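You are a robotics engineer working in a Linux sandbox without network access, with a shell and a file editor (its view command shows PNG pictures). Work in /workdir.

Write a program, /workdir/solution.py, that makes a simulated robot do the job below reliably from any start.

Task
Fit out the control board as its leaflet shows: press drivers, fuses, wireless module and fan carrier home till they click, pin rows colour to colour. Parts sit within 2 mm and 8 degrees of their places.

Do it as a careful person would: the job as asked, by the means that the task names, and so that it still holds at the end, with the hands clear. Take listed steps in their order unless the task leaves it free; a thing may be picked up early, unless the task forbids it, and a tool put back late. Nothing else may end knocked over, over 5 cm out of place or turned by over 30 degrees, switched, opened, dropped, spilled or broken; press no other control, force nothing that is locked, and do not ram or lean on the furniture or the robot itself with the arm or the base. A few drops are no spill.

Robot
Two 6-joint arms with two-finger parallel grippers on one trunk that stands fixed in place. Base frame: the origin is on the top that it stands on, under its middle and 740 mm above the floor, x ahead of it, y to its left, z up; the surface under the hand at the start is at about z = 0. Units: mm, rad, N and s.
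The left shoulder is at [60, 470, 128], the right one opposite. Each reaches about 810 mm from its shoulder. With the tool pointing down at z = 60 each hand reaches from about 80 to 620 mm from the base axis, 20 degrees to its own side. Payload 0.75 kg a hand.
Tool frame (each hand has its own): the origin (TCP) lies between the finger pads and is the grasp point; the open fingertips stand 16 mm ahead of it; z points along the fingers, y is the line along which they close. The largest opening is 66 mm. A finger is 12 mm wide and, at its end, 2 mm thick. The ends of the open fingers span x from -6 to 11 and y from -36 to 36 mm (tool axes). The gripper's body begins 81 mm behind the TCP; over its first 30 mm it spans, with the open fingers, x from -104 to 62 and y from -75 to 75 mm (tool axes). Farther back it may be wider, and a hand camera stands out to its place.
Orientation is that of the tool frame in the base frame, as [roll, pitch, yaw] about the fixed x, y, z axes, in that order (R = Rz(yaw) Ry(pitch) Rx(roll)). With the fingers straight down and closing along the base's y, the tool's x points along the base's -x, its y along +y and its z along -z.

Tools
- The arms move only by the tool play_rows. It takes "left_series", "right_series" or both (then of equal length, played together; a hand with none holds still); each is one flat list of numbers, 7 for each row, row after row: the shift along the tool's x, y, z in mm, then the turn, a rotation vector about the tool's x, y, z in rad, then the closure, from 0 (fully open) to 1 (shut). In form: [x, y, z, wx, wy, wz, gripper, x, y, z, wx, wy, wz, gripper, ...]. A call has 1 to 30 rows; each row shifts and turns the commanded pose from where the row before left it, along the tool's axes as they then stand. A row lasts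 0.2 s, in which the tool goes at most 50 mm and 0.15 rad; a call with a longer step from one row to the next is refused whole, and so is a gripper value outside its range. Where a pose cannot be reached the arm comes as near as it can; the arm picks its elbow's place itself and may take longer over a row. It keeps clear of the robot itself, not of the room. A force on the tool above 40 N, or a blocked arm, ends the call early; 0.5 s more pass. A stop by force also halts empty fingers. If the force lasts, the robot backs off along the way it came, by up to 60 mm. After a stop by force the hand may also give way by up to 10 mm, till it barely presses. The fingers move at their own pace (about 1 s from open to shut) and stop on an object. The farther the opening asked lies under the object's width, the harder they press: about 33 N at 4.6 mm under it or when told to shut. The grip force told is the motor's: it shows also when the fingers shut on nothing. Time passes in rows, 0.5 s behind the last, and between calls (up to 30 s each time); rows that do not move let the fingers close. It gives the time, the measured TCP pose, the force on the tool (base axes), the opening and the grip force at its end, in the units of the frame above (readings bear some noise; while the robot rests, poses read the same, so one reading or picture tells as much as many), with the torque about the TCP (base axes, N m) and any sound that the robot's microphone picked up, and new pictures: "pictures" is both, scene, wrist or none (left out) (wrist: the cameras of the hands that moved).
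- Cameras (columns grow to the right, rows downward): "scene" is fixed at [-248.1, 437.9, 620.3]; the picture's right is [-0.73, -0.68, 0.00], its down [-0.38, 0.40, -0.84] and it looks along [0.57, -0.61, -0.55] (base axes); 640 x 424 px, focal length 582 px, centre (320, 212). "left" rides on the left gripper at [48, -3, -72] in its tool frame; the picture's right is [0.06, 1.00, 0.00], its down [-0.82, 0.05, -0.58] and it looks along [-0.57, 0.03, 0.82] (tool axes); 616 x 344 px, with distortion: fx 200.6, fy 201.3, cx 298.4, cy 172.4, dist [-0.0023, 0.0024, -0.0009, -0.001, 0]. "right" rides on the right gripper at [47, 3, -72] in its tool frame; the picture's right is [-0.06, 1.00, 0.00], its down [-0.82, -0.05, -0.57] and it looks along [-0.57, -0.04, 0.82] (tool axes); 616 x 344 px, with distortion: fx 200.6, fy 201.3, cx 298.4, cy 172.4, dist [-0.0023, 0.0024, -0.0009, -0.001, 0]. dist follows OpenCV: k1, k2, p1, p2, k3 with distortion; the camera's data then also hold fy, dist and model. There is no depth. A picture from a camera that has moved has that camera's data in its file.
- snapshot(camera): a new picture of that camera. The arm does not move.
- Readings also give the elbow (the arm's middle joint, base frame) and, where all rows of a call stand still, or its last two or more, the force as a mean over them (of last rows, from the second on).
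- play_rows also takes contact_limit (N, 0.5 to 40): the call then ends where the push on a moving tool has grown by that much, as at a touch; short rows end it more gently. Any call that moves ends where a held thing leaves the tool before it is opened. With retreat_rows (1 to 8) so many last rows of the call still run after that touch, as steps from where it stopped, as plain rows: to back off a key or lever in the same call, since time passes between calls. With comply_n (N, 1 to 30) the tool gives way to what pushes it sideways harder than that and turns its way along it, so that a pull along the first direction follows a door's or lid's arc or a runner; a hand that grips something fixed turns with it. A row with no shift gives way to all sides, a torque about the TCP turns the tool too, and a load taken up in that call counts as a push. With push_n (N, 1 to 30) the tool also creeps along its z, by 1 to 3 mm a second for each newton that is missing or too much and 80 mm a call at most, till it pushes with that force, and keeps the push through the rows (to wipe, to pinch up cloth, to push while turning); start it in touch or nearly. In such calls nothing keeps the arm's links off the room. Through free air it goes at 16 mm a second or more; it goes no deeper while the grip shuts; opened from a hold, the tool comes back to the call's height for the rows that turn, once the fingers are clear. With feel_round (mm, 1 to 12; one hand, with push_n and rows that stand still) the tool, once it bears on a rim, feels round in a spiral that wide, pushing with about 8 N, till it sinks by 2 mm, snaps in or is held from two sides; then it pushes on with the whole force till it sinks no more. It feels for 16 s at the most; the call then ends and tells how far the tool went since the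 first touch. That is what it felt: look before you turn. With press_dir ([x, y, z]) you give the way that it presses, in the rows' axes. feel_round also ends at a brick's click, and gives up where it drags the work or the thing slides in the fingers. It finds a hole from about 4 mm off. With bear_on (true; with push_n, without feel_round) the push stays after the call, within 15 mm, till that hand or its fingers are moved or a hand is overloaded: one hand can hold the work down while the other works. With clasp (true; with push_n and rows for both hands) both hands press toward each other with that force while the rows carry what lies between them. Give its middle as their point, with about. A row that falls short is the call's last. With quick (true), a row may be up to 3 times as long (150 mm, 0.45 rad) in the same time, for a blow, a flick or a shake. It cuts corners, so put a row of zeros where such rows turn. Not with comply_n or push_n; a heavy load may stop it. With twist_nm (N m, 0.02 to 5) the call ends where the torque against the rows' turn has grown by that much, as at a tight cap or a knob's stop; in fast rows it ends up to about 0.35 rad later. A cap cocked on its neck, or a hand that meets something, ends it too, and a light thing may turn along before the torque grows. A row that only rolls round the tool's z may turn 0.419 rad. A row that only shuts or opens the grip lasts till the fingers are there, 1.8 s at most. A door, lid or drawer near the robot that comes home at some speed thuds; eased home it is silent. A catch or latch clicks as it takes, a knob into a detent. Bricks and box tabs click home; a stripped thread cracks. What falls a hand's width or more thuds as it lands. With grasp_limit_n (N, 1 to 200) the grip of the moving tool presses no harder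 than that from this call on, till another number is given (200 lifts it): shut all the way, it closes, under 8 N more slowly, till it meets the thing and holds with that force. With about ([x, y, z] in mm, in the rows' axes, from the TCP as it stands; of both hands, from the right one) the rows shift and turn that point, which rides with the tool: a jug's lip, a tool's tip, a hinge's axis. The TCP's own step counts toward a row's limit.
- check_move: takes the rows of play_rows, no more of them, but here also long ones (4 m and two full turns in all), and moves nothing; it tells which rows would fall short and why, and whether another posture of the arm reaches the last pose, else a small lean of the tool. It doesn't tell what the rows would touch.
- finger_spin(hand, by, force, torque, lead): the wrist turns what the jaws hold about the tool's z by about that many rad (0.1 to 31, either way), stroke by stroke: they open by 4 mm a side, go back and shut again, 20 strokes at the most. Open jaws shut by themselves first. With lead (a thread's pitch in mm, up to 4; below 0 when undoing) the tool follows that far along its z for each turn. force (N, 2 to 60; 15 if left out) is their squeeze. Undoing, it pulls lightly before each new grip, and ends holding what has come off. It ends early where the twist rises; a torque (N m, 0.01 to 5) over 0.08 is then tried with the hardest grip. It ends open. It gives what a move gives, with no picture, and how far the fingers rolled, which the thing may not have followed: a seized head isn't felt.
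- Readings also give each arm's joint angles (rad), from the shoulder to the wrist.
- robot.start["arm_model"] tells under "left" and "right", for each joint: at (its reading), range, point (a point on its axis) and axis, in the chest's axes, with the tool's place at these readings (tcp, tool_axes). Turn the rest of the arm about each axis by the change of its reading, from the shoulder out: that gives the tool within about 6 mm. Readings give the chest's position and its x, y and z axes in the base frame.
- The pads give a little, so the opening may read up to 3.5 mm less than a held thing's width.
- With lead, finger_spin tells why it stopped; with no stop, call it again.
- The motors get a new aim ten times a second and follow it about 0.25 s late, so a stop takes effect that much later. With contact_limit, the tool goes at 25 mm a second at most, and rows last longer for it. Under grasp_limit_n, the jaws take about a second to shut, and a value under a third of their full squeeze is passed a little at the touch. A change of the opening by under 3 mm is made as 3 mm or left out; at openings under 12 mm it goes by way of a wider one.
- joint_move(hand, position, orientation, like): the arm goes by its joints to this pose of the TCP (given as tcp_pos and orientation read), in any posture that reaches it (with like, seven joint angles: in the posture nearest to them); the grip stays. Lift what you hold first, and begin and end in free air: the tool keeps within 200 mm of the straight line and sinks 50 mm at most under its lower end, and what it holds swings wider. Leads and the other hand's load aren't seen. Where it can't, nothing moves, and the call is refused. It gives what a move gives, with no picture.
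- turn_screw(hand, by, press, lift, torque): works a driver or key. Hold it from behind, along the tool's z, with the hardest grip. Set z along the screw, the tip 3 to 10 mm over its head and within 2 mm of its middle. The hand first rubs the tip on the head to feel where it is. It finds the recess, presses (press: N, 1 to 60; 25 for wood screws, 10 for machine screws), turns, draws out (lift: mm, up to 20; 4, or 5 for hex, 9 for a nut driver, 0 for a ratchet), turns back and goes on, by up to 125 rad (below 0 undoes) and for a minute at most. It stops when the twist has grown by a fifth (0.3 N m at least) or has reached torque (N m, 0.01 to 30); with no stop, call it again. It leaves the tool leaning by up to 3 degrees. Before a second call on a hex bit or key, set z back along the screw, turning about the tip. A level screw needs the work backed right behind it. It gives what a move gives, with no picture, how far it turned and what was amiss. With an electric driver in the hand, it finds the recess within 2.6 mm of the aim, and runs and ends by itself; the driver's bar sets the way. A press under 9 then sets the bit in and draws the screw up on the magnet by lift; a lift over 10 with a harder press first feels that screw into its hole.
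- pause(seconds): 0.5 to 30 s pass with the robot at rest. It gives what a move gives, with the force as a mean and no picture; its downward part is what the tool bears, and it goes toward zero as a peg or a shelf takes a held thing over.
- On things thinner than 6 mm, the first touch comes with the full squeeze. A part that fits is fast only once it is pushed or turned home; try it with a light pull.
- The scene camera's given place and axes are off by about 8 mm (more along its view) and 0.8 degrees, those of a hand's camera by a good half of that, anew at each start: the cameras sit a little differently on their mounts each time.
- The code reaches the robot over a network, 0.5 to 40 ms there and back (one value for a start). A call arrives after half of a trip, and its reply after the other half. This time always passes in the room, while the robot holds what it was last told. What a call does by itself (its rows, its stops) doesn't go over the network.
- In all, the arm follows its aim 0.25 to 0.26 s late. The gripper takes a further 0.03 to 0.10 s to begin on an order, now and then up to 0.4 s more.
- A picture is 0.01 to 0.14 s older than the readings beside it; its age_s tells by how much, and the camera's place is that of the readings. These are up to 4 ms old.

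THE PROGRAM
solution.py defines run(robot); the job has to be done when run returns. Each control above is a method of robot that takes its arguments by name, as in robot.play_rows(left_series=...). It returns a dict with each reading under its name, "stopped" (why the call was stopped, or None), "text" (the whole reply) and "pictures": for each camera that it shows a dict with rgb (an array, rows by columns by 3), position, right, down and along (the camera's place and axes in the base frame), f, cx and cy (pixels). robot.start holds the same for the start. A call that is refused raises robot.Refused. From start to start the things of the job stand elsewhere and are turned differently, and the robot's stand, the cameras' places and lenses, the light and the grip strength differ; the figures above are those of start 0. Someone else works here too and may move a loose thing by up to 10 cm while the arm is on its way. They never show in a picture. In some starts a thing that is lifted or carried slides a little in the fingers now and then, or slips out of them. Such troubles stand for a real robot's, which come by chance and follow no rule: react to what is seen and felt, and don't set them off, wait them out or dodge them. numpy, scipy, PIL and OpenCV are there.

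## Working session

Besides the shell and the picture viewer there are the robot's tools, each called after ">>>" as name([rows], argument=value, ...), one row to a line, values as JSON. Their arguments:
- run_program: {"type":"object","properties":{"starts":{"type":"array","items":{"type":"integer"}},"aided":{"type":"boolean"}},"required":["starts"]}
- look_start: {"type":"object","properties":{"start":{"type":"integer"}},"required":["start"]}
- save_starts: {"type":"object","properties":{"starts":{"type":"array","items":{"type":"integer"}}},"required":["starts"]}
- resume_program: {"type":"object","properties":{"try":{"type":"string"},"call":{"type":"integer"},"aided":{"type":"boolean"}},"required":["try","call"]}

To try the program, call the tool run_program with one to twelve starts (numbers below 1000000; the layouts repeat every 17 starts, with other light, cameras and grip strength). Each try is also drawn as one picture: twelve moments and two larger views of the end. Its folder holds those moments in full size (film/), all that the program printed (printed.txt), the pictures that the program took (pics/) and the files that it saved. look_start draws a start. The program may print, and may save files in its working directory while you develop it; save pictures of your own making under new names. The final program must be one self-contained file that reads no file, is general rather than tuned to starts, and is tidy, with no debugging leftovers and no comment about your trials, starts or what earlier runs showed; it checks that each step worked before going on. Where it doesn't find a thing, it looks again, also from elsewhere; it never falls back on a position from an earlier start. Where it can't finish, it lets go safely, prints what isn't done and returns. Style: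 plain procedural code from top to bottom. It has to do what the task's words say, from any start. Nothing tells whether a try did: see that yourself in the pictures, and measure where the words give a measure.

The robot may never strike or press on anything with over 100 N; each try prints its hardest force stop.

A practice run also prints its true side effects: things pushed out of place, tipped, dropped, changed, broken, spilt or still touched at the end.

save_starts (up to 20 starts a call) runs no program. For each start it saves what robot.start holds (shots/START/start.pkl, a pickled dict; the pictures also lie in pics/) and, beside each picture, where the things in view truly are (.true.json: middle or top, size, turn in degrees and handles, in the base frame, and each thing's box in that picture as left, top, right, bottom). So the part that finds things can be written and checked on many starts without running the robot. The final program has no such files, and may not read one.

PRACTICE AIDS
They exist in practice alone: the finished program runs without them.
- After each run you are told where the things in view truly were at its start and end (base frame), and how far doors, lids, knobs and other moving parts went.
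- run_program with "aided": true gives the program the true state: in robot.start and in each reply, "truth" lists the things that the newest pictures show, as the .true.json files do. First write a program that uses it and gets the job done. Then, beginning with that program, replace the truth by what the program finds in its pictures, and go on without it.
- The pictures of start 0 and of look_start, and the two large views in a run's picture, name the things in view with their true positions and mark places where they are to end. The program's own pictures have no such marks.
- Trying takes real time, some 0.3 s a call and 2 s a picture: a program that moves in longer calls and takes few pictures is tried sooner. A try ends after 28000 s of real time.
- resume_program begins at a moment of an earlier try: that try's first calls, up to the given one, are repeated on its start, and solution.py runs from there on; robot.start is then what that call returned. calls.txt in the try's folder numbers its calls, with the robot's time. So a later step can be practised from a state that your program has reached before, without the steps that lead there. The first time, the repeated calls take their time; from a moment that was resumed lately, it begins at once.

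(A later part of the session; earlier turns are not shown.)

```bash
cd /workdir && cat src/a_base.py src/b_models.py
```

```text
"""Fit out the control board: four motor drivers, two fuses, wireless module, fan carrier.

Both wrist cameras find the things by comparing box models with the pictures. The bolted board
and tray serve to calibrate the arms. A part that lies on its side is picked by the left hand
and passed to the right one, which takes it from its top and presses it home.
"""
import itertools

import cv2
import numpy as np
from scipy.optimize import least_squares
from scipy.spatial.transform import Rotation

cv2.setNumThreads(1)

SIDE = {'left': 1.0, 'right': -1.0}
OTHER = {'left': 'right', 'right': 'left'}
UP = np.array([0.0, 0.0, 1.0])

link = {}       # the robot and the random numbers
arms = {}       # by hand: commanded pose, readings, calibration, what it holds
things = {}     # by name: kind and pose in the base frame


class Setback(Exception):
    """A step did not work; the part is looked for again."""


MISHAPS = (Setback, ValueError, cv2.error)      # the last two: a picture that shows too little to reckon with


# ---------------------------------------------------------------- poses

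def rot(vector):
    return cv2.Rodrigues(np.asarray(vector, float))[0]


def turn(axis, degrees):
    return rot(np.radians(degrees) * np.eye(3)['xyz'.index(axis)])


def rotvec(R):
    return Rotation.from_matrix(R).as_rotvec()


def pose(R=None, p=(0, 0, 0)):
    T = np.eye(4)
    if R is not None:
        T[:3, :3] = R
    T[:3, 3] = p
    return T


def shift(x, y, z):
    return pose(None, (x, y, z))


def inv(T):
    return pose(T[:3, :3].T, -T[:3, :3].T @ T[:3, 3])


def apply(T, points):
    return np.asarray(points, float) @ T[:3, :3].T + T[:3, 3]


def nudge(T, step):
    """T moved by a shift and a rotation vector along its own axes."""
    return T @ pose(rot(step[3:]), step[:3])


def between(A, B):
    """The step that nudges A onto B."""
    D = inv(A) @ B
    return np.r_[D[:3, 3], rotvec(D[:3, :3])]


def apart(A, B):
    """Distance in mm and angle in degrees."""
    step = between(A, B)
    return np.linalg.norm(step[:3]), np.degrees(np.linalg.norm(step[3:]))


def carry_step(T):
    """Matrix that turns a step of a frame into the step of the frame fixed to it at T."""
    R = T[:3, :3].T
    return np.block([[R, -R @ np.cross(np.eye(3), T[:3, 3])], [np.zeros((3, 3)), R]])


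def unit(vector):
    return np.asarray(vector, float) / np.linalg.norm(vector)


def heading(azimuth, elevation):
    a, e = np.radians([azimuth, elevation])
    return np.array([np.cos(a) * np.cos(e), np.sin(a) * np.cos(e), np.sin(e)])


def axes(z, y):
    """Rotation with this z and, as near as may be, this y."""
    x = unit(np.cross(y, z))
    return np.array([x, np.cross(unit(z), x), unit(z)]).T


# ---------------------------------------------------------------- arms

JOINT_LOW = np.array([-2.0, -1.0, 0.38, -2.6, 0.25, -2.9])
JOINT_HIGH = np.array([2.6, 1.15, 2.75, 2.6, 2.1, 2.9])
FRICTION = np.array([3.5, 14.0, 8.0, 3.5, 3.5, 3.5]) / 1000     # rad that a joint trails its aim
QUARTER = pose(turn('y', 90))
TIP = shift(3.5, 0, 16)     # between the ends of the fingers


def forward(hand, q):
    s = -SIDE[hand]
    return (pose(rot([0, 0, s * q[0]]) @ rot([0, q[1], 0]), [60, -470 * s, 128])
            @ pose(rot([0, q[2] - np.pi / 2, 0]) @ rot([s * q[3], 0, 0]), [59.55, 0, 300])
            @ pose(rot([0, q[4], 0]) @ rot([s * q[5], 0, 0]), [300, 0, 0])
            @ shift(199.8, 0, 0) @ QUARTER)


def backward(hand, T):
    """Joint angles, elbow up, that put the tool at T; beyond reach the arm is stretched out."""
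    s = -SIDE[hand]
    wrist = T[:3, 3] - 199.8 * T[:3, 2] - [60, -470 * s, 128]
    swing, level = np.arctan2(wrist[1], wrist[0]), np.hypot(wrist[0], wrist[1])
    span, upper = np.linalg.norm(wrist), np.hypot(59.55, 300)
    rise = np.arctan2(wrist[2], level) + np.arccos(
        np.clip((upper ** 2 + span ** 2 - 300 ** 2) / (2 * upper * span), -1, 1))
    fall = np.arccos(np.clip((span ** 2 - upper ** 2 - 300 ** 2) / (2 * upper * 300), -1, 1)) - rise
    shoulder = np.pi / 2 - rise - np.arctan2(59.55, 300)
    R = (rot([0, 0, swing]) @ rot([0, fall, 0])).T @ T[:3, :3] @ QUARTER[:3, :3].T
    return np.array([s * swing, shoulder, fall - shoulder + np.pi / 2,
                     s * np.arctan2(R[1, 0], -R[2, 0]), np.arccos(np.clip(R[0, 0], -1, 1)),
                     s * np.arctan2(R[0, 1], R[0, 2])])


def tool_at(hand, q=None):
    """True pose of the tool at these readings, or at the latest ones."""
    return forward(hand, (arms[hand]['q'] if q is None else q) + arms[hand]['offsets'])


def joints_for(hand, T):
    """The readings at which the tool truly is at T."""
    return backward(hand, T) - arms[hand]['offsets']


def joint_room(hand, T):
    """Distance in rad from the nearest joint limit; negative where T cannot be reached."""
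    q = joints_for(hand, T)
    return min((q - JOINT_LOW).min(), (JOINT_HIGH - q).min())


def read_pose(reply, hand):
    return pose(Rotation.from_euler('xyz', reply[hand + '_orientation']).as_matrix(),
                reply[hand + '_tcp_pos'])


def note_readings(reply):
    for hand, arm in arms.items():
        arm['q'] = backward(hand, read_pose(reply, hand))
        arm['gap'] = reply[hand + '_finger_gap']
        arm['squeeze'] = reply[hand + '_gripper_force']
        arm['force'] = np.array(reply[hand + '_force'], float)


def play(hand, aims, pictures='none', **options):
    """Command one hand through these joint aims; returns the last reply."""
    arm = arms[hand]
    poses = [forward(hand, q) for q in aims]
    while True:
        batch, poses = poses[:30], poses[30:]
        rows = [np.r_[between(A, B), arm['grip']] for A, B in zip([arm['aim']] + batch, batch)]
        try:
            reply = link['robot'].play_rows(**{hand + '_series': np.ravel(rows).tolist()},
                                            pictures='none' if poses else pictures, **options)
        except link['robot'].Refused as refusal:
            raise Setback(str(refusal))
        note_readings(reply)
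        link['clicks'] += any(line.startswith('heard') and 'snap' in line for line in reply['text'].splitlines())
        if 'heard' in reply['text']: print('   HEARD', [l for l in reply['text'].splitlines() if 'heard' in l])  # DEBUG
        if reply['stopped']: print('   STOPPED', hand, reply['stopped'], arm['gap'], arm['force'])  # DEBUG
        arm['aim'] = read_pose(reply, hand) if reply['stopped'] or 'push_n' in options else batch[-1]
        if arm['holds'] and (arm['gap'] < 0.5 * arm['holds']['width'] or 'left the' in (reply['stopped'] or '')):
            arm['holds'] = None
            raise Setback('it slipped from the %s hand' % hand)
        if reply['stopped'] or not poses:
            return reply


def in_steps(hand, corners, pace):
    """Joint aims from the present one through these, in rows of at most pace mm."""
    aims, q = [], backward(hand, arms[hand]['aim'])
    for goal in corners:
        count = 1
        while True:
            qs = np.linspace(q, goal, count + 1)
            poses = [forward(hand, each) for each in qs]
            worst = (np.array([apart(A, B) for A, B in zip(poses, poses[1:])]) / [pace, 8.0]).max()
            if worst <= 1:
                break
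            count = max(count + 1, int(count * worst))
        aims += list(qs[1:])
        q = goal
    return aims


def lead(way):
    """How far each aim must lie ahead for the joints to go this way against their friction."""
    return FRICTION * np.clip(way / 0.002, -1, 1)


def swing(hand, stations, pace=42.0, **options):
    """Move by the joints through these readings; where they end corrects the notion of the aim."""
    arm, starts = arms[hand], [arms[hand]['q']] + stations
    aims = in_steps(hand, [b + lead(b - a) for a, b in zip(starts, stations)], pace)
    reply = play(hand, aims + aims[-1:], **options)
    if not reply['stopped']:
        miss, moved = arm['q'] - stations[-1], np.abs(starts[-1] - starts[-2]) > 2 * FRICTION
        arm['aim'] = forward(hand, backward(hand, arm['aim']) + miss - (1 - 0.5 * moved) * np.clip(miss, -0.03, 0.03))
    return reply


def glide(hand, T, pace=15.0, **options):
    """Move the tool to T on a straight line."""
    A = tool_at(hand)
    step = between(A, T)
    count = int(np.ceil(max(np.linalg.norm(step[:3]) / 30, np.linalg.norm(step[3:]) / 0.15, 1)))
    return swing(hand, [joints_for(hand, nudge(A, step * (i + 1) / count)) for i in range(count)], pace, **options)


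def settle(hand, T, within=0.8, lever=30.0):
    """Glide to T and make up for what is left without the shoulder's lift, which sticks the most.

    Errors of angle count as they would at the end of this lever."""
    def miss(q):
        return between(tool_at(hand, q) @ TIP, T @ TIP) * [1, 1, 1, lever, lever, lever]

    arm = arms[hand]
    glide(hand, T, 8)
    for _ in range(4):
        q, aim = arm['q'], backward(hand, arm['aim'])
        rates = np.array([miss(q) - miss(q + 1e-4 * each) for each in np.diag([1, 0, 1, 1, 1, 1])]).T / 1e-4
        way = np.linalg.solve(rates.T @ rates + 10 ** 2 * np.eye(6), rates.T @ miss(q))
        length = np.linalg.norm(rates @ way)
        if length < within:
            return
        way *= min(3 / length, 1)
        slack = np.clip(FRICTION - (aim - q) * np.sign(way), 0, 2 * FRICTION)
        play(hand, [aim + 0.8 * way + 0.6 * slack * np.clip(way / 0.002, -1, 1)])


def stay(hand, rows=1, **options):
    return play(hand, [backward(hand, arms[hand]['aim'])] * rows, **options)


def open_to(hand, gap):
    """The fingers go to this gap during the next rows."""
    arms[hand]['grip'] = float(np.clip(1 - gap / 66.0, 0, 1))


def set_gap(hand, gap):
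    open_to(hand, gap)
    stay(hand)


# ---------------------------------------------------------------- pictures

# Sections of a finger in the tool frame: z, the span in x, the span in y beyond half the gap.
FINGER = np.array([[16, -1.6, 8.5, 0.1, 1.5], [-24, -16.0, 16.4, 4.1, 19.7],
                   [-44, -23.2, 25.0, 6.1, 29.0], [-72, -33.3, 25.0, 8.9, 32.0]])


def finger_corners(gap, sign, margin=0.0):
    """Corners of the sections of one finger, grown by margin."""
    return np.array([[[x, sign * (gap / 2 + y), z + margin]
                      for x in (x0 - margin, x1 + margin) for y in (y0 - margin, y1 + margin)]
                     for z, x0, x1, y0, y1 in FINGER])


def view_from(reply, hand):
    """A picture without distortion, with the readings that go with it."""
    picture = reply['pictures'][hand]
    K = np.array([[picture['f'], 0, picture['cx']], [0, picture.get('fy', picture['f']), picture['cy']],
                  [0, 0, 1.0]])
    maps = cv2.initUndistortRectifyMap(K, np.array(picture.get('dist', np.zeros(5)), float), None, K,
                                       picture['rgb'].shape[1::-1], cv2.CV_32FC1)
    rgb = cv2.remap(np.ascontiguousarray(picture['rgb']), *maps, cv2.INTER_CUBIC,
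                    borderMode=cv2.BORDER_REPLICATE)
    return dict(hand=hand, rgb=rgb, K=K, q={h: arms[h]['q'] for h in arms},
                gap={h: arms[h]['gap'] for h in arms})


def snap(hand):
    return view_from(link['robot'].snapshot(camera=hand), hand)


def camera_of(view):
    hand = view['hand']
    return tool_at(hand, view['q'][hand]) @ arms[hand]['mount']


def pixels(K, points):
    depth = np.maximum(points[..., 2:], 3.0)
    return points[..., :2] / depth * [K[0, 0], K[1, 1]] + K[:2, 2]


def fill_hull(mask, K, points):
    points = points[points[:, 2] > 3]
    if len(points):
        outline = cv2.convexHull(np.clip(pixels(K, points) * 8, -3e4, 3e4).astype(np.int32))
        cv2.fillConvexPoly(mask, outline, 0, shift=3)


def unhidden(view):
    """1 where the fingers of neither hand are in the way; a finger behind what it holds hides nothing."""
    mask = np.ones(view['rgb'].shape[:2], np.uint8)
    to_camera = inv(camera_of(view))
    for hand in arms:
        T = to_camera @ tool_at(hand, view['q'][hand])
        for sign in (1, -1):
            if hand == view['hand'] or not arms[hand]['holds'] or sign * inv(T)[1, 3] > -20:
                corners = apply(T, finger_corners(view['gap'][hand], sign, 0.8 if hand == view['hand'] else 1.5))
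                for near, far in zip(corners, corners[1:]):
                    fill_hull(mask, view['K'], np.linspace(near, far, 8).reshape(-1, 3))
    return mask


def looking_at(hand, target, distance, azimuth, elevation, low=0.0):
    """Tool pose whose camera sees target from that side; low turns the view past it."""
    away = heading(azimuth, elevation)
    R = turn('z', azimuth + 180) @ turn('y', elevation - 55 - low) @ np.diag([-1.0, 1.0, -1.0])
    return pose(R, np.asarray(target) + distance * away - R @ arms[hand]['mount'][:3, 3])


def begin(robot):
    link.update(robot=robot, random=np.random.default_rng(0), clicks=0, clutter=np.zeros(MAP_SHAPE, np.float32))
    things.clear()
    for hand in SIDE:
        picture, tool = robot.start['pictures'][hand], read_pose(robot.start, hand)
        R = Rotation.from_matrix(np.array([picture['right'], picture['down'], picture['along']]).T)
        mount = inv(tool) @ pose(R.as_matrix(), picture['position'])
        arms[hand] = dict(aim=tool, grip=0.0, offsets=np.zeros(6), mount=mount, holds=None)
    note_readings(robot.start)
# ---------------------------------------------------------------- what the things look like

(TABLE, ORANGE, GREEN, RED, BLACK, WHITE, YELLOW, PINK, BLUE, GOLD, NAVY, STEEL, BRASS, ANY) = range(14)

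# Colour against that of the table, least and most brightness of a face, spread of the hue.
COLOURS = np.array([
    [1.00, 1.00, 1.00, 0.45, 1.20, 0.035], [1.58, 0.78, 0.36, 0.28, 1.40, 0.11],
    [0.38, 0.62, 0.44, 0.40, 2.00, 0.12], [1.45, 0.42, 0.41, 0.22, 1.60, 0.14],
    [0.43, 0.39, 0.38, 0.20, 1.45, 0.09], [1.85, 1.72, 1.58, 0.33, 1.40, 0.05],
    [1.62, 1.25, 0.33, 0.35, 1.40, 0.10], [1.50, 0.95, 1.05, 0.25, 1.40, 0.08],
    [0.27, 0.56, 1.06, 0.30, 1.80, 0.13], [1.25, 0.86, 0.17, 0.30, 1.80, 0.12],
    [0.35, 0.41, 0.66, 0.35, 1.50, 0.10], [1.15, 1.09, 1.05, 0.45, 2.00, 0.05],
    [1.00, 0.84, 0.60, 0.30, 1.90, 0.12]])

# The leaflet's order: each part's kind and the place of its underside on the board.
SOCKET_TOP = 20.7
JOBS = {'driver X': ('blue', 17.6, 51, SOCKET_TOP), 'driver Y': ('blue', 17.6, 17, SOCKET_TOP),
        'driver Z': ('blue', 17.6, -17, SOCKET_TOP), 'driver E': ('gold', 17.6, -51, SOCKET_TOP),
        '10 A fuse': ('red', -27.3, 52.05, 20.55), '20 A fuse': ('yellow', -27.3, 16, 20.55),
        'wireless module': ('module', -26.3, -46.1, SOCKET_TOP), 'fan carrier': ('carrier', 17.55, 0, 16.5)}


def blocks(colour, xs, ys, length, width, z0, z1):
    """A group of equal boxes, one at each x and y."""
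    return [[x - length / 2, y - width / 2, z0, x + length / 2, y + width / 2, z1, colour]
            for x in np.atleast_1d(xs) for y in np.atleast_1d(ys)]


def spaced(count, pitch):
    return (np.arange(count) - (count - 1) / 2) * pitch


def both(a):
    return np.array([-a, a])


def header(colour, x, ys, length, width, pins, rows):
    """Sockets with a coloured and a black row of holes."""
    ys = np.atleast_1d(ys)
    return [blocks(colour, x, ys + width / 4, length, width / 2, 11.9, SOCKET_TOP),
            blocks(BLACK, x, ys - width / 4, length, width / 2, 11.9, SOCKET_TOP),
            blocks(BLACK, x + spaced(pins, 2.54), ys + rows / 2, 2.0, 2.0, SOCKET_TOP, SOCKET_TOP + 0.02)]


def board_shape():
    groups = [blocks(ORANGE, -0.8, 0, 111.4, 188.4, 0, 3.7), blocks(GREEN, 0, 0, 100.4, 144.2, 10.3, 11.9),
              blocks(BLACK, 0, 0, 97.4, 141.2, 3.7, 10.3), blocks(WHITE, 42.6, spaced(4, 34), 6.3, 13.3, 11.9, 19.1),
              blocks(BLACK, -24.5, -15, 13.8, 13.8, 11.9, 13.8)]
    groups += header(RED, 17.6, spaced(4, 34), 24.6, 19.4, 8, 12.7) + header(WHITE, -26.3, -46.1, 29.7, 24.5, 10, 17.8)
    for colour, y in ((RED, 52.05), (YELLOW, 16.0)):
        groups += [blocks(colour, -27.3, y, 10.1, 23.1, 11.9, 20.55),
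                   blocks(BLACK, -27.3, y + both(4.6), 1.8, 5.95, 20.55, 20.57)]
    for y in both(1):
        groups += [blocks(ORANGE, 17.6, 83.9 * y, 48.2, 16, 3.7, 16.5), blocks(ORANGE, 0, 104.5 * y, 23.8, 23.8, 0, 3.7),
                   blocks(BLACK, 17.55 + both(14), 84 * y, 5.75, 5.75, 16.5, 16.52)]
    return groups


def tray_shape():
    ys = spaced(4, 45)
    return ([blocks(BLACK, 0.1, 0, 93.6, 171.4, 0, 5)] + [blocks(PINK, 26, y, 34, 30, 5, 14) for y in ys]
            + [blocks(PINK, -26, y, 34, 30, 5, 14) for y in ys[1:]]
            + [blocks(BLACK, 26, np.add.outer(ys, both(6.35)).ravel(), 20.9, 2.6, 14, 14.02),
               blocks(BLACK, -26, ys[1] + both(8.9), 25.9, 2.6, 14, 14.02),
               blocks(BLACK, -26, np.add.outer(ys[2:], both(4.6)).ravel(), 2.4, 6.6, 14, 14.02)])


def driver_shape(sink, plate):
    return [blocks(RED, 0, 6.35, 20.3, 2.5, 0, 2.35), blocks(BLACK, 0, -6.35, 20.3, 2.5, 0, 2.35),
            blocks(plate, 0, 0, 20.3, 15.3, 2.35, 3.95), blocks(BLACK, 0, 0, 9, 9, 3.95, 5.05),
            blocks(sink, 0, 0, 14.9, 11.2, 5.05, 16.9), blocks(sink, 0, spaced(4, 2.25), 14.94, 1.4, 6.9, 16.92),
            blocks(BRASS, spaced(8, 2.54), both(6.35), 1.1, 1.1, -6, 0)]


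def module_shape():
    return [blocks(WHITE, 0, 8.9, 25.4, 2.3, 0, 2.8), blocks(BLACK, 0, -8.9, 25.4, 2.3, 0, 2.8),
            blocks(NAVY, 0, 0, 25.4, 20.2, 2.8, 4.4), blocks(WHITE, 0, 8.9, 25.4, 2.35, 4.4, 4.95),
            blocks(BLACK, 0, -8.9, 25.4, 2.35, 4.4, 4.95), blocks(STEEL, -3.2, 0, 16, 13.6, 4.4, 8.35),
            blocks(STEEL, 9.1, 0, 5.5, 14, 4.4, 4.45), blocks(BRASS, spaced(10, 2.54), both(8.9), 0.7, 0.7, -6, 0)]


def fuse_shape(colour):
    return [blocks(colour, 0, 0, 4.85, 19, 0, 12.15), blocks(STEEL, 0, both(4.6), 1.1, 5.4, -6.3, 0)]


def carrier_shape():
    return [blocks(WHITE, 0, 0, 43.8, 180, 26, 30), blocks(WHITE, 0, both(84.1), 43, 11.8, 0, 26),
            blocks(BLACK, 0, 0, 39.8, 39.8, 30, 39.6), blocks(WHITE, both(14), both(84), 4.6, 4.6, -8, 0)]


def extruder_shape():
    return [blocks(ANY, 0, 0, 84, 164, 0, 80), blocks(ANY, 0, 0, 40, 120, 80, 106)]


def nuts_shape():
    """The extruder's cover nuts, by which it is found, over a point of its foot."""
    return [blocks(YELLOW, 0, both(45), 19, 19, 90, 104), blocks(STEEL, 0, 0, 1, 1, 0, 1)]


def leaflet_shape():
    """A sheet that leans back on its stand, as a flight of steps."""
    return [[[0.5 * z, -210, z, 190, 210, z + 12, ANY] for z in range(0, 264, 12)]]
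```

```bash
cd /workdir && cat src/h_work.py
```

```text
# ---------------------------------------------------------------- picking up

HALF_TURN = pose(turn('z', 180))
SYMMETRIC = ('red', 'yellow', 'carrier')


def others(name):
    return [other for other in things if other != name]


def places_for(name):
    """The poses on the board in which this part is right."""
    place = shift(*JOBS[name][1:])
    return [place, place @ HALF_TURN] if JOBS[name][0] in SYMMETRIC else [place]


def seating_cost(name, grip):
    """How awkward it is for the right hand to put the part in its place with this grip."""
    reach = max(joint_room('right', things['board']['pose'] @ place @ grip['tool']) for place in places_for(name))
    return 20 * max(0.3 - reach, 0) if reach > 0.03 else np.inf


def relocate(name, views):
    """Find the loose thing again in these close pictures."""
    thing, point = things[name], middle_of(name)
    if thing['kind'] == 'carrier':
        T, (_, quality) = follow_carrier(views, thing['pose'], others(name))
    else:
        clues, ground = clues_around(views, point, 36, others(name)), ground_map()
        guesses = first_guesses(clues, thing['kind'], point, ground, 8)[0]
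        T, (_, quality) = locate(views, clues, thing['kind'], guesses, ground, thing['pose'])
    print('   relocate', name, np.round(between(thing['pose'], T) * [1, 1, 1, 57, 57, 57], 1), round(quality, 2))  # DEBUG
    if quality < 0.1:
        del things[name]
        raise Setback('the %s is not where it was' % name)
    thing.update(pose=T, quality=quality)


def best_grip(hand, name, uses, T=None, near=None):
    """The least awkward grip for one of these uses, or None; near is a tool pose to stay close to."""
    T, maps, best = things[name]['pose'] if T is None else T, obstacles([name]), dict(total=np.inf)
    T = shift(0, 0, np.clip(-hover(models[JOBS[name][0]], T[None], ground_map())[0], 0, 3)) @ T
    for grip in sorted(grips_on(JOBS[name][0], T), key=lambda each: each['cost']):
        for spare in (5, 2.5):
            if grip['use'] in uses and grip['cost'] < best['total']:
                total = grip_cost(hand, grip, T, maps, spare)
                total += 0 if near is None else apart(near, T @ grip['tool'])[1] / 25
                if uses == ['pass']:
                    total += 1.5 * (grip['tool'][2, 0] < -0.5)
                if uses == ['seat']:
                    total += seating_cost(name, grip)
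                best = min(best, dict(grip, spare=spare, total=total), key=lambda each: each['total'])
    return best if best['total'] < np.inf else None


def squared(held, grip):
    """This pose in the hand with the gripped faces flat on the fingers."""
    closing, middle = held[:3, grip['axis']], apply(held, grip['middle'])
    square = Rotation.align_vectors([[0, np.sign(closing[1]), 0]], [closing])[0].as_matrix()
    return pose(square, middle * [1, 0, 1]) @ shift(*-middle) @ held


def close_on(hand, name, grip, T):
    """Shut the fingers on a thing at T; tells whether they hold it as meant, and else backs off."""
    set_gap(hand, 0)
    gap = arms[hand]['gap']
    print('   gap', hand, arms[hand]['gap'], grip['width'], arms[hand]['squeeze'], arms[hand]['force'])  # DEBUG
    if (2.5 if grip['use'] == 'move' else max(grip['width'] - 4, 2.5)) < gap < grip['width'] + 1.5:
        arms[hand]['holds'] = dict(grip, name=name, kind=JOBS[name][0], width=min(grip['width'], gap + 2),
                                   pose=squared(inv(tool_at(hand)) @ T, grip))
    else:
        set_gap(hand, max(grip['width'], gap) + 8)
        glide(hand, backed(tool_at(hand), 45))
    return bool(arms[hand]['holds'])


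def load_pose(hand):
    return tool_at(hand) @ arms[hand]['holds']['pose']


def slid(view, model, T, frame, leeway, swings):
    """The pose in this picture of a thing that was at T and may have slid, or swung so far, between the fingers."""
    clues, poses = clues_around([view], apply(T, model['middle']), model['radius'] + 18, list(things)), []
    for angle in swings:
        steps = np.array(list(itertools.product(spaced(11, 1.4), [0], spaced(11, 1.4), [0], [angle], [0])))
        tried = varied(T, model['middle'], frame, steps)
        scores = rate(clues, model, tried, 0.7, 2)
        best = tried[(scores - 0.015 * abs(scores.max()) * np.hypot(steps[:, 0], steps[:, 2])).argmax()]
        poses.append(refine([view], model, best, leeway, frame, best if angle else T))
    poses.append(refine([view], model, T, leeway, frame))
    return poses[(mismatch(view, model, poses) * [1.3 if apart(T, U)[1] > 6 else 1 for U in poses]).argmin()]


def merit_both_ways(view, model, T):
    clues = clues_around([view], apply(T, model['middle']), model['radius'] + 12, list(things))
    return rate(clues, model, np.array([T, T @ HALF_TURN]))


def see_load(hand, own, side=None):
    """Measure how the thing sits in the hand and which way round it is, by the hand's own camera and the other."""
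    load, tool = arms[hand]['holds'], tool_at(hand)
    model, T, frame = models[load['kind']], tool @ squared(load['pose'], load), tool[:3, :3]
    swings = spaced(5, 225 / model['radius'])
    if side:
        found = slid(side, model, T, frame, (3, 0.4, 3, 1, 5, 1), swings)
        back = (apply(T, model['middle']) - apply(found, model['middle'])) / 2 * (apart(T, found)[1] < 8)
        T = slid(own, model, shift(*back) @ found, frame, (1, 0.4, 1.5, 1, 1, 1), [0])
        seen = merit_both_ways(side, model, found) + merit_both_ways(own, model, T)
    else:
        T = slid(own, model, T, frame, (1.2, 0.4, 1.2, 1, 3, 1), swings)
        seen = merit_both_ways(own, model, T)
    new = inv(tool_at(hand)) @ T  # DEBUG
    D = new @ inv(load['pose'])  # DEBUG
    print('   load', hand, np.round(apply(new, model['middle']) - apply(load['pose'], model['middle']), 1), np.round(np.degrees(rotvec(D[:3, :3])), 1), 'own %.0f flipped %+.0f' % (seen[0], seen[1] - seen[0]), 'gap', arms[hand]['gap'])  # DEBUG
    link['seen'] = 0, seen[0], seen[1]  # DEBUG
    load['pose'] = inv(tool) @ (T @ HALF_TURN if seen[1] > seen[0] + 20 and load['kind'] not in SYMMETRIC else T)


def look_across(hand, name, tool):
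    """A picture of the thing from beside the line of sight that the hand has at this pose."""
    point = middle_of(name)
    away = (tool @ arms[hand]['mount'])[:3, 3] - point
    sides = [(np.degrees(np.arctan2(away[1], away[0])) + angle, elevation)
             for elevation in (50, 65) for angle in (90, -90, 60, -60, 120, -120)]
    return look_closely(hand, point, 130, sides, 1) or look_closely(hand, point, 170, sides, 1)


def pick(hand, name, grip, uses):
    """Come down on the thing in stages, looking at it anew from each, and lift it.

    Tells whether it did; from close by there may prove to be no grip for these uses."""
    def elsewhere(distance):
        return (np.array(apart(backed(things[name]['pose'] @ grip['tool'], distance), tool_at(hand))) > [4, 6]).any()

    park(OTHER[hand])
    open_to(hand, max(grip['width'] + 10, 40))
    views = [] if JOBS[name][0] == 'carrier' else look_across(hand, name, things[name]['pose'] @ grip['tool'])
    for distance in (65, 28, 28):
        if len(views) < 2 or elsewhere(distance):
            T = things[name]['pose'] @ grip['tool']
            print('   grip', hand, grip['use'], grip['axis'], round(grip['total'], 1), grip['spare'], T[:3, 2].round(2), T[:3, 3].round())  # DEBUG
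            open_to(hand, grip['width'] + 2 * grip['spare'])
            views.append(view_from(travel(hand, backed(T, distance), pictures='wrist'), hand))
            relocate(name, views)
            grip = best_grip(hand, name, uses, near=tool_at(hand))
            if not grip:
                return False
    T = things[name]['pose'] @ grip['tool']
    open_to(hand, grip['width'] + 2 * grip['spare'])
    if elsewhere(28):
        travel(hand, backed(T, 25))
    settle(hand, T)
    print('   at', between(T, tool_at(hand)).round(2), arms[hand]['force'])  # DEBUG
    if not close_on(hand, name, grip, things[name]['pose']):
        raise Setback('the grip missed')
    del things[name]
    glide(hand, shift(0, 0, 45) @ tool_at(hand))
    return True


def release(hand):
    """Open the fingers and draw them back; returns a picture from there."""
    arms[hand]['holds'] = None
    set_gap(hand, arms[hand]['gap'] + 9)
    return view_from(glide(hand, backed(tool_at(hand), 35), pictures='wrist'), hand)


# ---------------------------------------------------------------- setting down within reach

def free_spots(radius, hands, near):
    """Places on the bare table that these hands reach, the roomiest and nearest first."""
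    room = cv2.distanceTransform((obstacles()[0] < 1).astype(np.uint8), cv2.DIST_L2, 3) * CELL
    spots = np.array(list(itertools.product(np.arange(130, 500, 15), np.arange(-540, 400, 15), [0.0])))
    cost = np.maximum(radius - on_map(room, spots), 0) + np.linalg.norm(spots[:, :2] - near, axis=1) / 15
    for hand in hands:
        cost += np.maximum(np.abs(np.hypot(spots[:, 0] - 60, spots[:, 1] - 470 * SIDE[hand]) - 400) - 150, 0)
    return spots[np.argsort(cost)]


def plan_setting_down(hand):
    """A resting pose for the load from which it is easily taken further, and the tool's pose for that."""
    load, maps, plans = arms[hand]['holds'], obstacles(), []
    model, fingers = models[load['kind']], finger_points(load['width'] + 8)
    rest = min(model['rests'], key=lambda R: (load['pose'][:3, :3] @ R[2])[2])
    large = load['kind'] == 'carrier'
    spots = free_spots(110, {hand, 'right'}, (320, -400)) if large else free_spots(45, SIDE, (230, 0))
    for spot in spots[:120:10]:
        for T in spread_out(model, [rest], spot[:1], spot[1:2], np.arange(0, 360, 30)):
            tool = T @ inv(load['pose'])
            tool[2, 3] += max(0.5 - apply(tool, fingers)[:, 2].min(), 0)
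            if (min(joint_room(hand, tool), joint_room(hand, shift(0, 0, 40) @ tool)) > 0.1
                    and room_for(hand, [tool], maps)[0] > -1 and headroom(tool[None], BODY, maps[2])[0] > 5):
                grip = best_grip('right', load['name'], ['seat'], T) or best_grip('left', load['name'], ['pass'], T)
                plans.append(((grip['total'] if grip else 50) + apart(tool, tool_at(hand))[1] / 200, T, tool))
        if plans and min(plan[0] for plan in plans) < 6:
            break
    if not plans:
        raise Setback('no place to set it down')
    return min(plans, key=lambda each: each[0])[1:]


def set_down(hand):
    load = arms[hand]['holds']
    T, tool = plan_setting_down(hand)
    print('   set down', hand, T[:3, 3].round(), tool[:3, 2].round(2))  # DEBUG
    park(OTHER[hand])
    travel(hand, shift(0, 0, 35) @ tool)
    settle(hand, tool, 1.5)
    things[load['name']] = dict(kind=load['kind'], pose=T)
    relocate(load['name'], [release(hand)])


def easiest_pick(name):
    """Cost and hand of the least awkward grip of any use."""
    return min(((best_grip(hand, name, ANY_USE) or dict(total=np.inf))['total'], hand) for hand in SIDE)


def shift_aside(name):
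    cost, hand = easiest_pick(name)
    if cost == np.inf:
        raise Setback('no way to grip the %s' % name)
    if pick(hand, name, best_grip(hand, name, ANY_USE), ANY_USE):
        set_down(hand)


def neighbours(kind, T, distance):
    """The loose things that come this near, seen from above, to a part at T; the nearest first."""
    own, gaps = apply(T, models[kind]['points'][::8])[:, None, :2], {}
    for name in loose():
        if things[name]['pose'] is not T:
            gaps[name] = np.linalg.norm(own - apply(things[name]['pose'], model_of(name)['points'][::8])[:, :2], axis=2).min()
    return sorted((name for name in gaps if gaps[name] < distance), key=gaps.get)


# ---------------------------------------------------------------- from hand to hand

def plan_meeting(pairs):
    """The best of these pairs of tool poses on a part (cost, left, right), and the part's pose for it."""
    maps, plans, spot = obstacles(), [], free_spots(40, SIDE, (230, 0))[0]
    for (number, (extra, left, right)), height in itertools.product(enumerate(pairs), (60, 130, 200)):
        for cost, T in meetings(left, right, spot + height * UP):
            room = headroom(np.array([T @ left, T @ right]), BODY, maps[2]).min()
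            if room > 10 and extra < np.inf:
                plans.append((extra + cost + max(25 - room, 0) / 15 + height / 60, number, T))
    if not plans:
        raise Setback('the hands cannot meet')
    return min(plans, key=lambda each: each[0])[1:]


def offer():
    """Hold the left hand's load out to the right one; returns the grip with which that is to take it."""
    load = arms['left']['holds']
    grips = [grip for grip in grips_on(load['kind']) if grip['axis'] != load['axis']]
    for _ in range(2):
        planned = load['pose']
        number, T = plan_meeting([(seating_cost(load['name'], grip), inv(planned), grip['tool']) for grip in grips])
        see_load('left', view_from(travel('left', T @ inv(planned), pictures='wrist'), 'left'))
        if apart(planned, load['pose'])[1] < 10:
            break
    return grips[number]


def see_offered(view, T):
    """The left hand's load as the right camera sees it, near T; its distance is taken from the arms."""
    model = models[arms['left']['holds']['kind']]
    middle, camera = apply(T, model['middle']), camera_of(view)
    frame = axes(middle - camera[:3, 3], camera[:3, 0])
    clues = clues_around([view], middle, model['radius'] + 18, list(things))
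    T = climb(clues, model, T, [3, 3, 0, 0, 0, 0], [1.5, 1.5, 1.5, 0, 0], frame)
    return refine([view], model, T, (3, 3, 0.7, 1.5, 1.5, 1.5), frame, load_pose('left'))


def hand_over():
    name, grip = arms['left']['holds']['name'], offer()
    for short in (0, 2.5):
        T = load_pose('left')
        open_to('right', grip['width'] + 12)
        for move, distance in ((travel, 50), (glide, 18)):
            T = see_offered(view_from(move('right', backed(T @ grip['tool'], distance), pictures='wrist'), 'right'), T)
        print('   offered', (inv(tool_at('right')) @ T)[:3, 3] - (inv(tool_at('right')) @ load_pose('left'))[:3, 3])  # DEBUG
        settle('right', backed(T @ grip['tool'], short))
        if close_on('right', name, grip, T):
            side = release('left')
            see_load('right', snap('right'), side)
            return park('left')
        see_load('left', snap('left'))
    raise Setback('the right hand cannot take it over')


def inspect():
    """Show the right hand's load to the left camera, from the side."""
    load = arms['right']['holds']
    if load['kind'] == 'carrier':
        return
    right, middle = inv(load['pose']), models[load['kind']]['middle']
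    sides = [backed(pose(axes(sign * right[:3, 1], -sign * right[:3, 0]), middle) @ inv(TIP), 35) for sign in (1, -1)]
    number, T = plan_meeting([(0, left, right) for left in sides])
    travel('right', T @ right)
    open_to('left', 50)
    side = view_from(travel('left', load_pose('right') @ sides[number], pictures='wrist'), 'left')
    see_load('right', snap('right'), side)
    park('left')


def fetch(name):
    """Get the part into the right hand, held from its top."""
    for _ in range(5):
        direct, passed = best_grip('right', name, ['seat']), best_grip('left', name, ['pass'])
        least = easiest_pick(name)[0]
        near = [other for other in neighbours(JOBS[name][0], things[name]['pose'], 40) if easiest_pick(other)[0] < least - 8]
        if near:
            shift_aside(near[0])
        elif direct and direct['total'] < least + 8:
            if pick('right', name, direct, ['seat']):
                return inspect()
        elif passed and passed['total'] < least + 8:
            if pick('left', name, passed, ['pass']):
                return hand_over()
        else:
            shift_aside(name)
    raise Setback('it cannot be taken from its top')


# ---------------------------------------------------------------- pressing home

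def see_board(view):
    """The board's pose as this picture of the right hand shows it."""
    mask, load = clear_of(view, [name for name in things if name in JOBS]), arms['right']['holds']
    for corners in corners_of(models[load['kind']]['boxes'] + np.r_[[-1.5] * 3, [1.5] * 3, 0]):
        fill_hull(mask, view['K'], apply(inv(arms['right']['mount']) @ load['pose'], corners))
    T = refine([view], models['board'], things['board']['pose'], (1.5, 1.5, 1.5, 0.2, 0.2, 0.3), masks=[mask])
    print('   board', (between(things['board']['pose'], T) * [1, 1, 1, 57, 57, 57]).round(2))  # DEBUG
    return T


def line_up(name, twist):
    """Bring the pins just over their holes, turned by twist; returns the part's place as the right hand sees it."""
    load, board, model = arms['right']['holds'], things['board']['pose'], models[JOBS[name][0]]
    place = max(places_for(name), key=lambda each: joint_room('right', board @ each @ inv(load['pose'])))

    def over(height):
        return board @ place @ pose(turn('z', twist), (model['pins'] + height) * UP) @ inv(load['pose'])

    for move, height in ((travel, 28), (glide, 9)):
        if joint_room('right', over(0)) < 0 or over(0)[2, 2] > -0.8 or apply(inv(load['pose']), TIP[:3, 3])[2] < -1.2:
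            raise Setback('it sits badly in the fingers')
        view = view_from(move('right', over(height), pictures='wrist'), 'right')
        if load['kind'] == 'carrier':
            see_load('right', view)
        else:
            kept = load['pose']; see_load('right', view); load['pose'] = kept  # DEBUG
            board = see_board(view)
    settle('right', over(2.5), 0.6, model['radius'] + 15)
    glide('right', shift(0, 0, -1.5) @ tool_at('right'))
    return board @ place


def push(force, rows, **options):
    """Push down; where that does not stop by itself, a last touch takes the strain out of the arm."""
    reply = stay('right', rows, push_n=force, press_dir=(-tool_at('right')[2, :3]).tolist(), **options)
    print('   push', force, [l[-20:] for l in reply['text'].split('\n') if 'went' in l], arms['right']['force'], arms['right']['gap'])  # DEBUG
    if not reply['stopped']:
        play('right', [backward('right', shift(0, 0, -6) @ arms['right']['aim'])], contact_limit=0.5)
        print('   eased', arms['right']['force'])  # DEBUG


def plug_in(name, goal):
    """Feel for the holes and push; tells whether it clicked."""
    kind, clicks = JOBS[name][0], link['clicks']
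    print('   over', (between(goal, load_pose('right')) * [1, 1, 1, 57, 57, 57]).round(2))  # DEBUG
    try:
        push(20, 5, feel_round=3)
        print('   now', (between(goal, load_pose('right')) * [1, 1, 1, 57, 57, 57]).round(2))  # DEBUG
        if link['clicks'] == clicks and between(goal, load_pose('right'))[2] < models[kind]['pins'] - 2.5:
            push(25, 20)
            print('   now', (between(goal, load_pose('right')) * [1, 1, 1, 57, 57, 57]).round(2))  # DEBUG
    except Setback:
        if link['clicks'] == clicks:
            things[name] = dict(kind=kind, pose=shift(0, 0, 4) @ goal)
            raise
    return link['clicks'] > clicks


def press_home(name):
    for attempt, twist in enumerate((0, 0, 0.7, -0.7)):
        if attempt:
            inspect()
        goal = line_up(name, twist)
        if plug_in(name, goal):
            things[name] = dict(kind=JOBS[name][0], pose=goal, seated=True)
            return release('right')
        glide('right', shift(0, 0, 30) @ tool_at('right'))
    raise Setback('it does not go in')


# ---------------------------------------------------------------- the job

def let_go():
    """Set down what the hands hold and take them out of the way."""
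    for hand in sorted(arms, key=lambda each: bool(arms[each]['holds'])):
        try:
            if room_for(hand, [tool_at(hand)], obstacles())[0] < 10:
                glide(hand, shift(0, 0, 35) @ tool_at(hand))
            if arms[hand]['holds']:
                set_down(hand)
            park(hand)
        except MISHAPS as mishap:
            print('%s hand: %s' % (hand, mishap))


def fit(name):
    """Put one part in its place, of equal ones the handiest."""
    kind = JOBS[name][0]
    if not loose(kind):
        raise Setback('it is not to be seen')
    handiest = min(loose(kind), key=lambda each: easiest_pick(each)[0])
    swapped = {name: handiest, handiest: name}
    things.update({swapped[each]: things.pop(each) for each in swapped if each in things})
    for other in neighbours(kind, things['board']['pose'] @ places_for(name)[0], 25):
        if other != name:
            shift_aside(other)
    fetch(name)
    press_home(name)


def keep_at(name):
    """Try to fit this part till it is home; after a setback, look round again for whatever is missing."""
    kind = JOBS[name][0]
    for attempt in range(8):
        link['hook'](name, attempt)  # DEBUG
        try:
            if attempt > 1 or not loose(kind) or attempt and any(other not in things for other in JOBS):
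                search(kind, 20 * max(attempt - 1, 0))
            fit(name)
        except MISHAPS as mishap:
            print('%s: %s' % (name, mishap))
            import traceback; isinstance(mishap, Setback) or print(traceback.format_exc())  # DEBUG
            let_go()
        if things.get(name, {}).get('seated'):
            return
    raise Setback('giving up on the %s' % name)


def run(robot):
    begin(robot)
    build_models()
    try:
        survey()
        for name in JOBS:
            keep_at(name)
    except MISHAPS as mishap:
        print(mishap)
        import traceback; isinstance(mishap, Setback) or print(traceback.format_exc())  # DEBUG
    let_go()
    left = [name for name in JOBS if not things.get(name, {}).get('seated')]
    print('not done: ' + ', '.join(left) if left else 'all parts are home')
```

```bash
cd /workdir && cat src/f_plan.py src/g_survey.py
```

```text
# ---------------------------------------------------------------- ways

BODY = np.array([[x * scale, y * scale, z] for z, scale in ((-81, 0.5), (-81, 1), (-120, 1), (-160, 0.7), (-230, 0.5))
                 for x, y in ((62, 0), (62, 35), (40, 75), (0, 75), (-40, 75), (-70, 50), (-104, 35), (-104, 0))])
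BODY = np.vstack([BODY, BODY * [1, -1, 1]])


def obstacles(skip=()):
    """Height maps of all but these things, grown for the fingers (tight, roomy) and for the hand."""
    heights = np.maximum(height_map([name for name in things if name not in skip]), link['clutter'])
    for x, y, radius in ((0, 0, 45), (60, 470, 80), (60, -470, 80)):
        cell = ((np.array([x, y]) - MAP_LOW) / CELL).astype(int)
        cv2.circle(heights, (int(cell[1]), int(cell[0])), int(radius / CELL), 400, -1)
    return [cv2.dilate(heights, disc(radius)) for radius in (2, 6, 16)]


def finger_points(gap):
    corners = np.concatenate([finger_corners(gap, sign) for sign in (1, -1)], axis=1)
    points = np.vstack([np.linspace(near, far, count) for near, far, count in zip(corners, corners[1:], (11, 4, 4))])
    return np.vstack([points, (points + np.roll(points, 2, axis=1)) / 2 * [1, 0, 1] + points * [0, 1, 0]]).reshape(-1, 3)


def headroom(poses, points, heights):
    """Least height over the map of these points at each pose."""
    placed = points @ poses[:, :3, :3].transpose(0, 2, 1) + poses[:, None, :3, 3]
    return (placed[..., 2] - on_map(heights, placed)).min(1)


def room_for(hand, poses, maps):
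    """Least height of the hand and its load over the obstacles at each pose."""
    points, load = np.vstack([BODY, finger_points(arms[hand]['gap'])]), arms[hand]['holds']
    if load:
        points = np.vstack([points, apply(load['pose'], models[load['kind']]['points'][::10])])
    return headroom(np.array(poses), points, maps[2])


def backed(T, distance):
    return T @ shift(0, 0, -distance)


def travel(hand, T, **options):
    """Go to T by the shortest way that clears everything."""
    def drawn_back(U, lift, tuck):
        return shift(*(tuck * unit([60 - U[0, 3], 470 * SIDE[hand] - U[1, 3], 0]) + lift * UP)) @ U

    maps, here, ways = obstacles(), tool_at(hand), []
    enough = min(20, room_for(hand, [here, T], maps).min() - 1)
    for lift, tuck in itertools.product((0, 40, 90, 150), (0, 70, 150)):
        level = max(here[2, 3], T[2, 3]) + lift
        via = [drawn_back(U, share * (level - U[2, 3]), share * tuck) for U, share in
               ((here, 0.3), (here, 1), (T, 1), (T, 0.3))] if lift else []
        if all(joint_room(hand, U) > 0.02 for U in via) and (lift or not tuck):
            stations = [joints_for(hand, U) for U in via + [T]]
            qs = [q for a, b in zip([arms[hand]['q']] + stations, stations)
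                  for q in np.linspace(a, b, 2 + int(np.abs(b - a).max() / 0.06))]
            room = room_for(hand, [tool_at(hand, q) for q in qs], maps).min()
            ways.append((max(enough - room, 0), lift + tuck, stations))
            if room >= enough:
                break
    lack, _, stations = min(ways, key=lambda each: each[:2])
    if lack > 20:
        raise Setback('no free way')
    reply = swing(hand, stations, **options)
    if apart(tool_at(hand), T)[0] > 8 and not reply['stopped']:
        reply = swing(hand, stations[-1:], **options)
    if apart(tool_at(hand), T)[0] > 15 or reply['stopped']:
        raise Setback('the %s hand did not get there' % hand)
    return reply


def park(hand):
    T = pose(turn('y', 180), [200, 330 * SIDE[hand], 200])
    if apart(tool_at(hand), T)[0] > 30:
        travel(hand, T)


# ---------------------------------------------------------------- grips

# Closing axis, height of the middle on the part, width, how far the fingertips pass the middle, use:
# 'seat' from the part's top, 'pass' from elsewhere so that the top stays free, 'move' only to move it.
DRIVER_GRIPS = [(1, 11, 11.2, 3, 'seat'), (0, 11, 14.9, 3, 'seat'), (0, 1.5, 20.3, 4.5, 'pass'),
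                (1, 1.5, 15.3, 5, 'pass'), (0, 11, 14.9, 3, 'move'), (2, 5.5, 23, 3, 'move')]
FUSE_GRIPS = [(0, 7, 4.85, 3, 'seat'), (1, 6, 19, 1.2, 'pass'), (0, 6, 4.85, 3, 'move'), (2, 3, 18.5, 1.2, 'move')]
ANY_USE = ['seat', 'pass', 'move']
GRIPS = dict(blue=DRIVER_GRIPS, gold=DRIVER_GRIPS, red=FUSE_GRIPS, yellow=FUSE_GRIPS,
             module=[(1, 3, 20.2, 1.5, 'seat'), (0, 3, 25.4, 1.5, 'seat'), (0, 2, 25.4, 5, 'pass'), (1, 2, 20.2, 5, 'pass'),
                     (1, 6.5, 13.6, 1.3, 'move')],
             carrier=[(0, 35, 39.8, 3.5, 'seat'), (1, 35, 39.8, 3.5, 'move')])


def grips_on(kind, T=None):
    """Ways to hold a part: from its top, and from above as it lies at T."""
    for rank, (axis, height, width, depth, use) in enumerate(GRIPS[kind]):
        closing = np.eye(3)[axis]
        if use == 'seat':
            ways = [(lean, rot(np.radians(lean) * closing) @ -UP) for lean in ((0,) if T is None else (0, 15, -15, 28, -28))]
        elif T is not None and abs(T[2, axis]) < 0.6:
            down = unit(T[2, axis] * closing - T[2, :3])
            ways = [(lean, rot(np.radians(lean) * closing) @ down) for lean in (0, 12, -12, 25, -25, 38, -38)]
        else:
            continue
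        for (lean, way), flip, less in itertools.product(ways, (1, -1), (0,) if T is None else (0, 0.35, 0.7)):
            if T is None or T[2, :3] @ way < -0.7:
                tool = pose(axes(way, flip * closing), height * UP + depth * (1 - less) * way) @ inv(TIP)
                yield dict(tool=tool, axis=axis, width=width, middle=height * UP,
                           use='move' if use == 'pass' and way[2] < -0.3 else use,
                           cost=rank + abs(lean) / 8 + 3 * less * depth)


def grip_cost(hand, grip, T, maps, spare):
    """How awkward it is to come down into this grip, opened by spare on each side; inf if it cannot be done."""
    tool = T @ grip['tool']
    poses = np.array([backed(tool, distance) for distance in (0, 8, 20, 45)])
    reach = min(joint_room(hand, U) for U in poses[[0, -1]])
    fingers = np.vstack([finger_points(grip['width'] + 2 * spare), finger_points(grip['width'])[:8]])
    body = headroom(poses, BODY, maps[2]).min()
    if reach < 0.03 or body < -6 or headroom(poses, fingers, maps[0]).min() < 1:
        return np.inf
    return (grip['cost'] + 4 * (headroom(poses[:1], fingers, maps[1])[0] < 1) + max(15 - body, 0) / 3
            + 20 * max(0.2 - reach, 0) + 2 * (5 - spare))


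def meetings(left, right, place):
    """Poses of a part at place in which the two hands can hold it by these grips, with their costs."""
    span = unit(left[:3, 2] - right[:3, 2])
    down = left[:3, 2] + right[:3, 2]
    own = axes(down if np.linalg.norm(down) > 0.5 else -left[:3, 0] - right[:3, 0], span)
    for azimuth, lean, roll in itertools.product((0, 25, -25, 50, -50), (0, -25, 25), (0, 15, -15)):
        T = pose(turn('z', azimuth) @ turn('y', lean) @ turn('x', roll) @ axes(-UP, [0, -1, 0]) @ own.T, place)
        reach = min(joint_room('left', T @ left), joint_room('right', T @ right), joint_room('right', T @ backed(right, 45)))
        if reach > 0.1:
            yield 10 * max(0.5 - reach, 0) + (abs(azimuth) + abs(lean) + abs(roll)) / 40, T
# ---------------------------------------------------------------- looking round

# Camera places for the first look: x, y, and the side and steepness from which the camera looks.
LOOKS = {'left': [(200, 100, 180, 75), (300, 220, 90, 75), (300, 300, 30, 75), (400, 160, 0, 90), (350, -20, 0, 90)],
         'right': [(200, -40, 180, 90), (300, -330, 180, 75), (300, -220, 130, 75), (300, -220, 90, 75), (400, -160, 0, 90)]}
BOARD_SIDES = [(180, 50), (270, 60), (90, 80), (225, 80), (135, 65), (315, 70), (180, 80)]
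TRAY_SIDES = [(180, 50), (90, 60), (0, 80), (135, 80), (45, 70), (225, 70), (180, 80)]


def look_from(hand, T):
    """A list with the picture from T; empty if the hand does not get there."""
    try:
        park(OTHER[hand])
        return [view_from(travel(hand, T, pictures='wrist'), hand)]
    except Setback:
        return []


def look_round(stray=0):
    """Pictures of the whole table, from places up to stray mm beside the usual ones."""
    views = []
    for hand in SIDE:
        open_to(hand, 66)
        for x, y, azimuth, elevation in LOOKS[hand]:
            dx, dy, dz, da = link['random'].uniform(-stray, stray, 4)
            T = looking_at(hand, (x + dx, y + dy, 250 - abs(dz)), 0, azimuth + da / 2, elevation)
            if joint_room(hand, T) < 0.05 or room_for(hand, [T], obstacles())[0] < 25:
                T = looking_at(hand, (x, y, 250), 0, azimuth, elevation)
            views += look_from(hand, T)
    return views


def look_closely(hand, point, distance, sides, count):
    """Pictures of point from the first of these sides that the hand can get to."""
    views, maps = [], obstacles()
    for azimuth, elevation in sides:
        T = looking_at(hand, point, distance, azimuth, elevation, 15)
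        if len(views) < count and joint_room(hand, T) > 0.1 and room_for(hand, [T], maps)[0] > 20:
            views += look_from(hand, T)
    return views


def look_at_fixtures():
    return (look_closely('right', things['board']['pose'][:3, 3], 180, BOARD_SIDES, 4)
            + look_closely('left', things['tray']['pose'][:3, 3], 180, TRAY_SIDES, 4))


def sightings_in(views):
    found = []
    for view, name in itertools.product(views, ('board', 'tray')):
        model, T, mask = models[name], things[name]['pose'], unhidden(view)
        if sighting(view, name, T, mask):
            clues = rough_clues([view])
            T = refine([view], model, climb(clues, model, T, [12, 12, 8, 2, 2, 4], [3, 3, 2, 2, 1.1, 1.1, 1.1, 0]))
            if merit(clues, model, T)[1] > 0.3:
                found.append(sighting(view, name, T, mask))
    return [seen for seen in found if seen]


def find_loose_things(views):
    """Find anew all that is not yet seated."""
    wanted = [name for name in JOBS if not things.get(name, {}).get('seated')]
    for name in wanted:
        things.pop(name, None)
    if 'fan carrier' in wanted:
        find_carrier(views)
    find_parts(views, [name for name in wanted if name != 'fan carrier'])


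def survey():
    """Calibrate the arms on board and tray, and find everything."""
    views = look_round()
    for hand in SIDE:
        own = [view for view in views if view['hand'] == hand]
        calibrate_mount(hand, own)
        arms[hand]['table'] = table_colour(own)
    clues = rough_clues(views)
    for name in ('board', 'tray'):
        things[name] = dict(kind=name, pose=find_large(clues, name, np.arange(150, 470, 20), np.arange(-340, 300, 20),
                                                      np.arange(-60, 61, 15)))
    del clues
    sightings = sightings_in(views)
    calibrate_arms(sightings)
    find_surroundings(views)
    map_clutter(views)
    close = look_at_fixtures()
    calibrate_arms(sightings + sightings_in(close))
    find_loose_things(views + close)


def loose(kind=None):
    """Names of the parts, of one kind or of all, that lie about."""
    return [name for name in JOBS if name in things and not things[name].get('seated') and kind in (None, JOBS[name][0])]


def search(kind, stray):
    """Look round again, and ever more closely till a part of this kind is found."""
    views = look_round(stray)
    find_loose_things(views)
    if not loose(kind):
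        views += look_at_fixtures()
        find_loose_things(views)
    if not loose(kind):
        for point in odd_spots(views, 6):
            sides = [(azimuth, 65) for azimuth in link['random'].permutation(np.arange(0, 360, 30))]
            views += look_closely('left' if point[1] > 0 else 'right', point, 140, sides, 1)
        find_loose_things(views)
```

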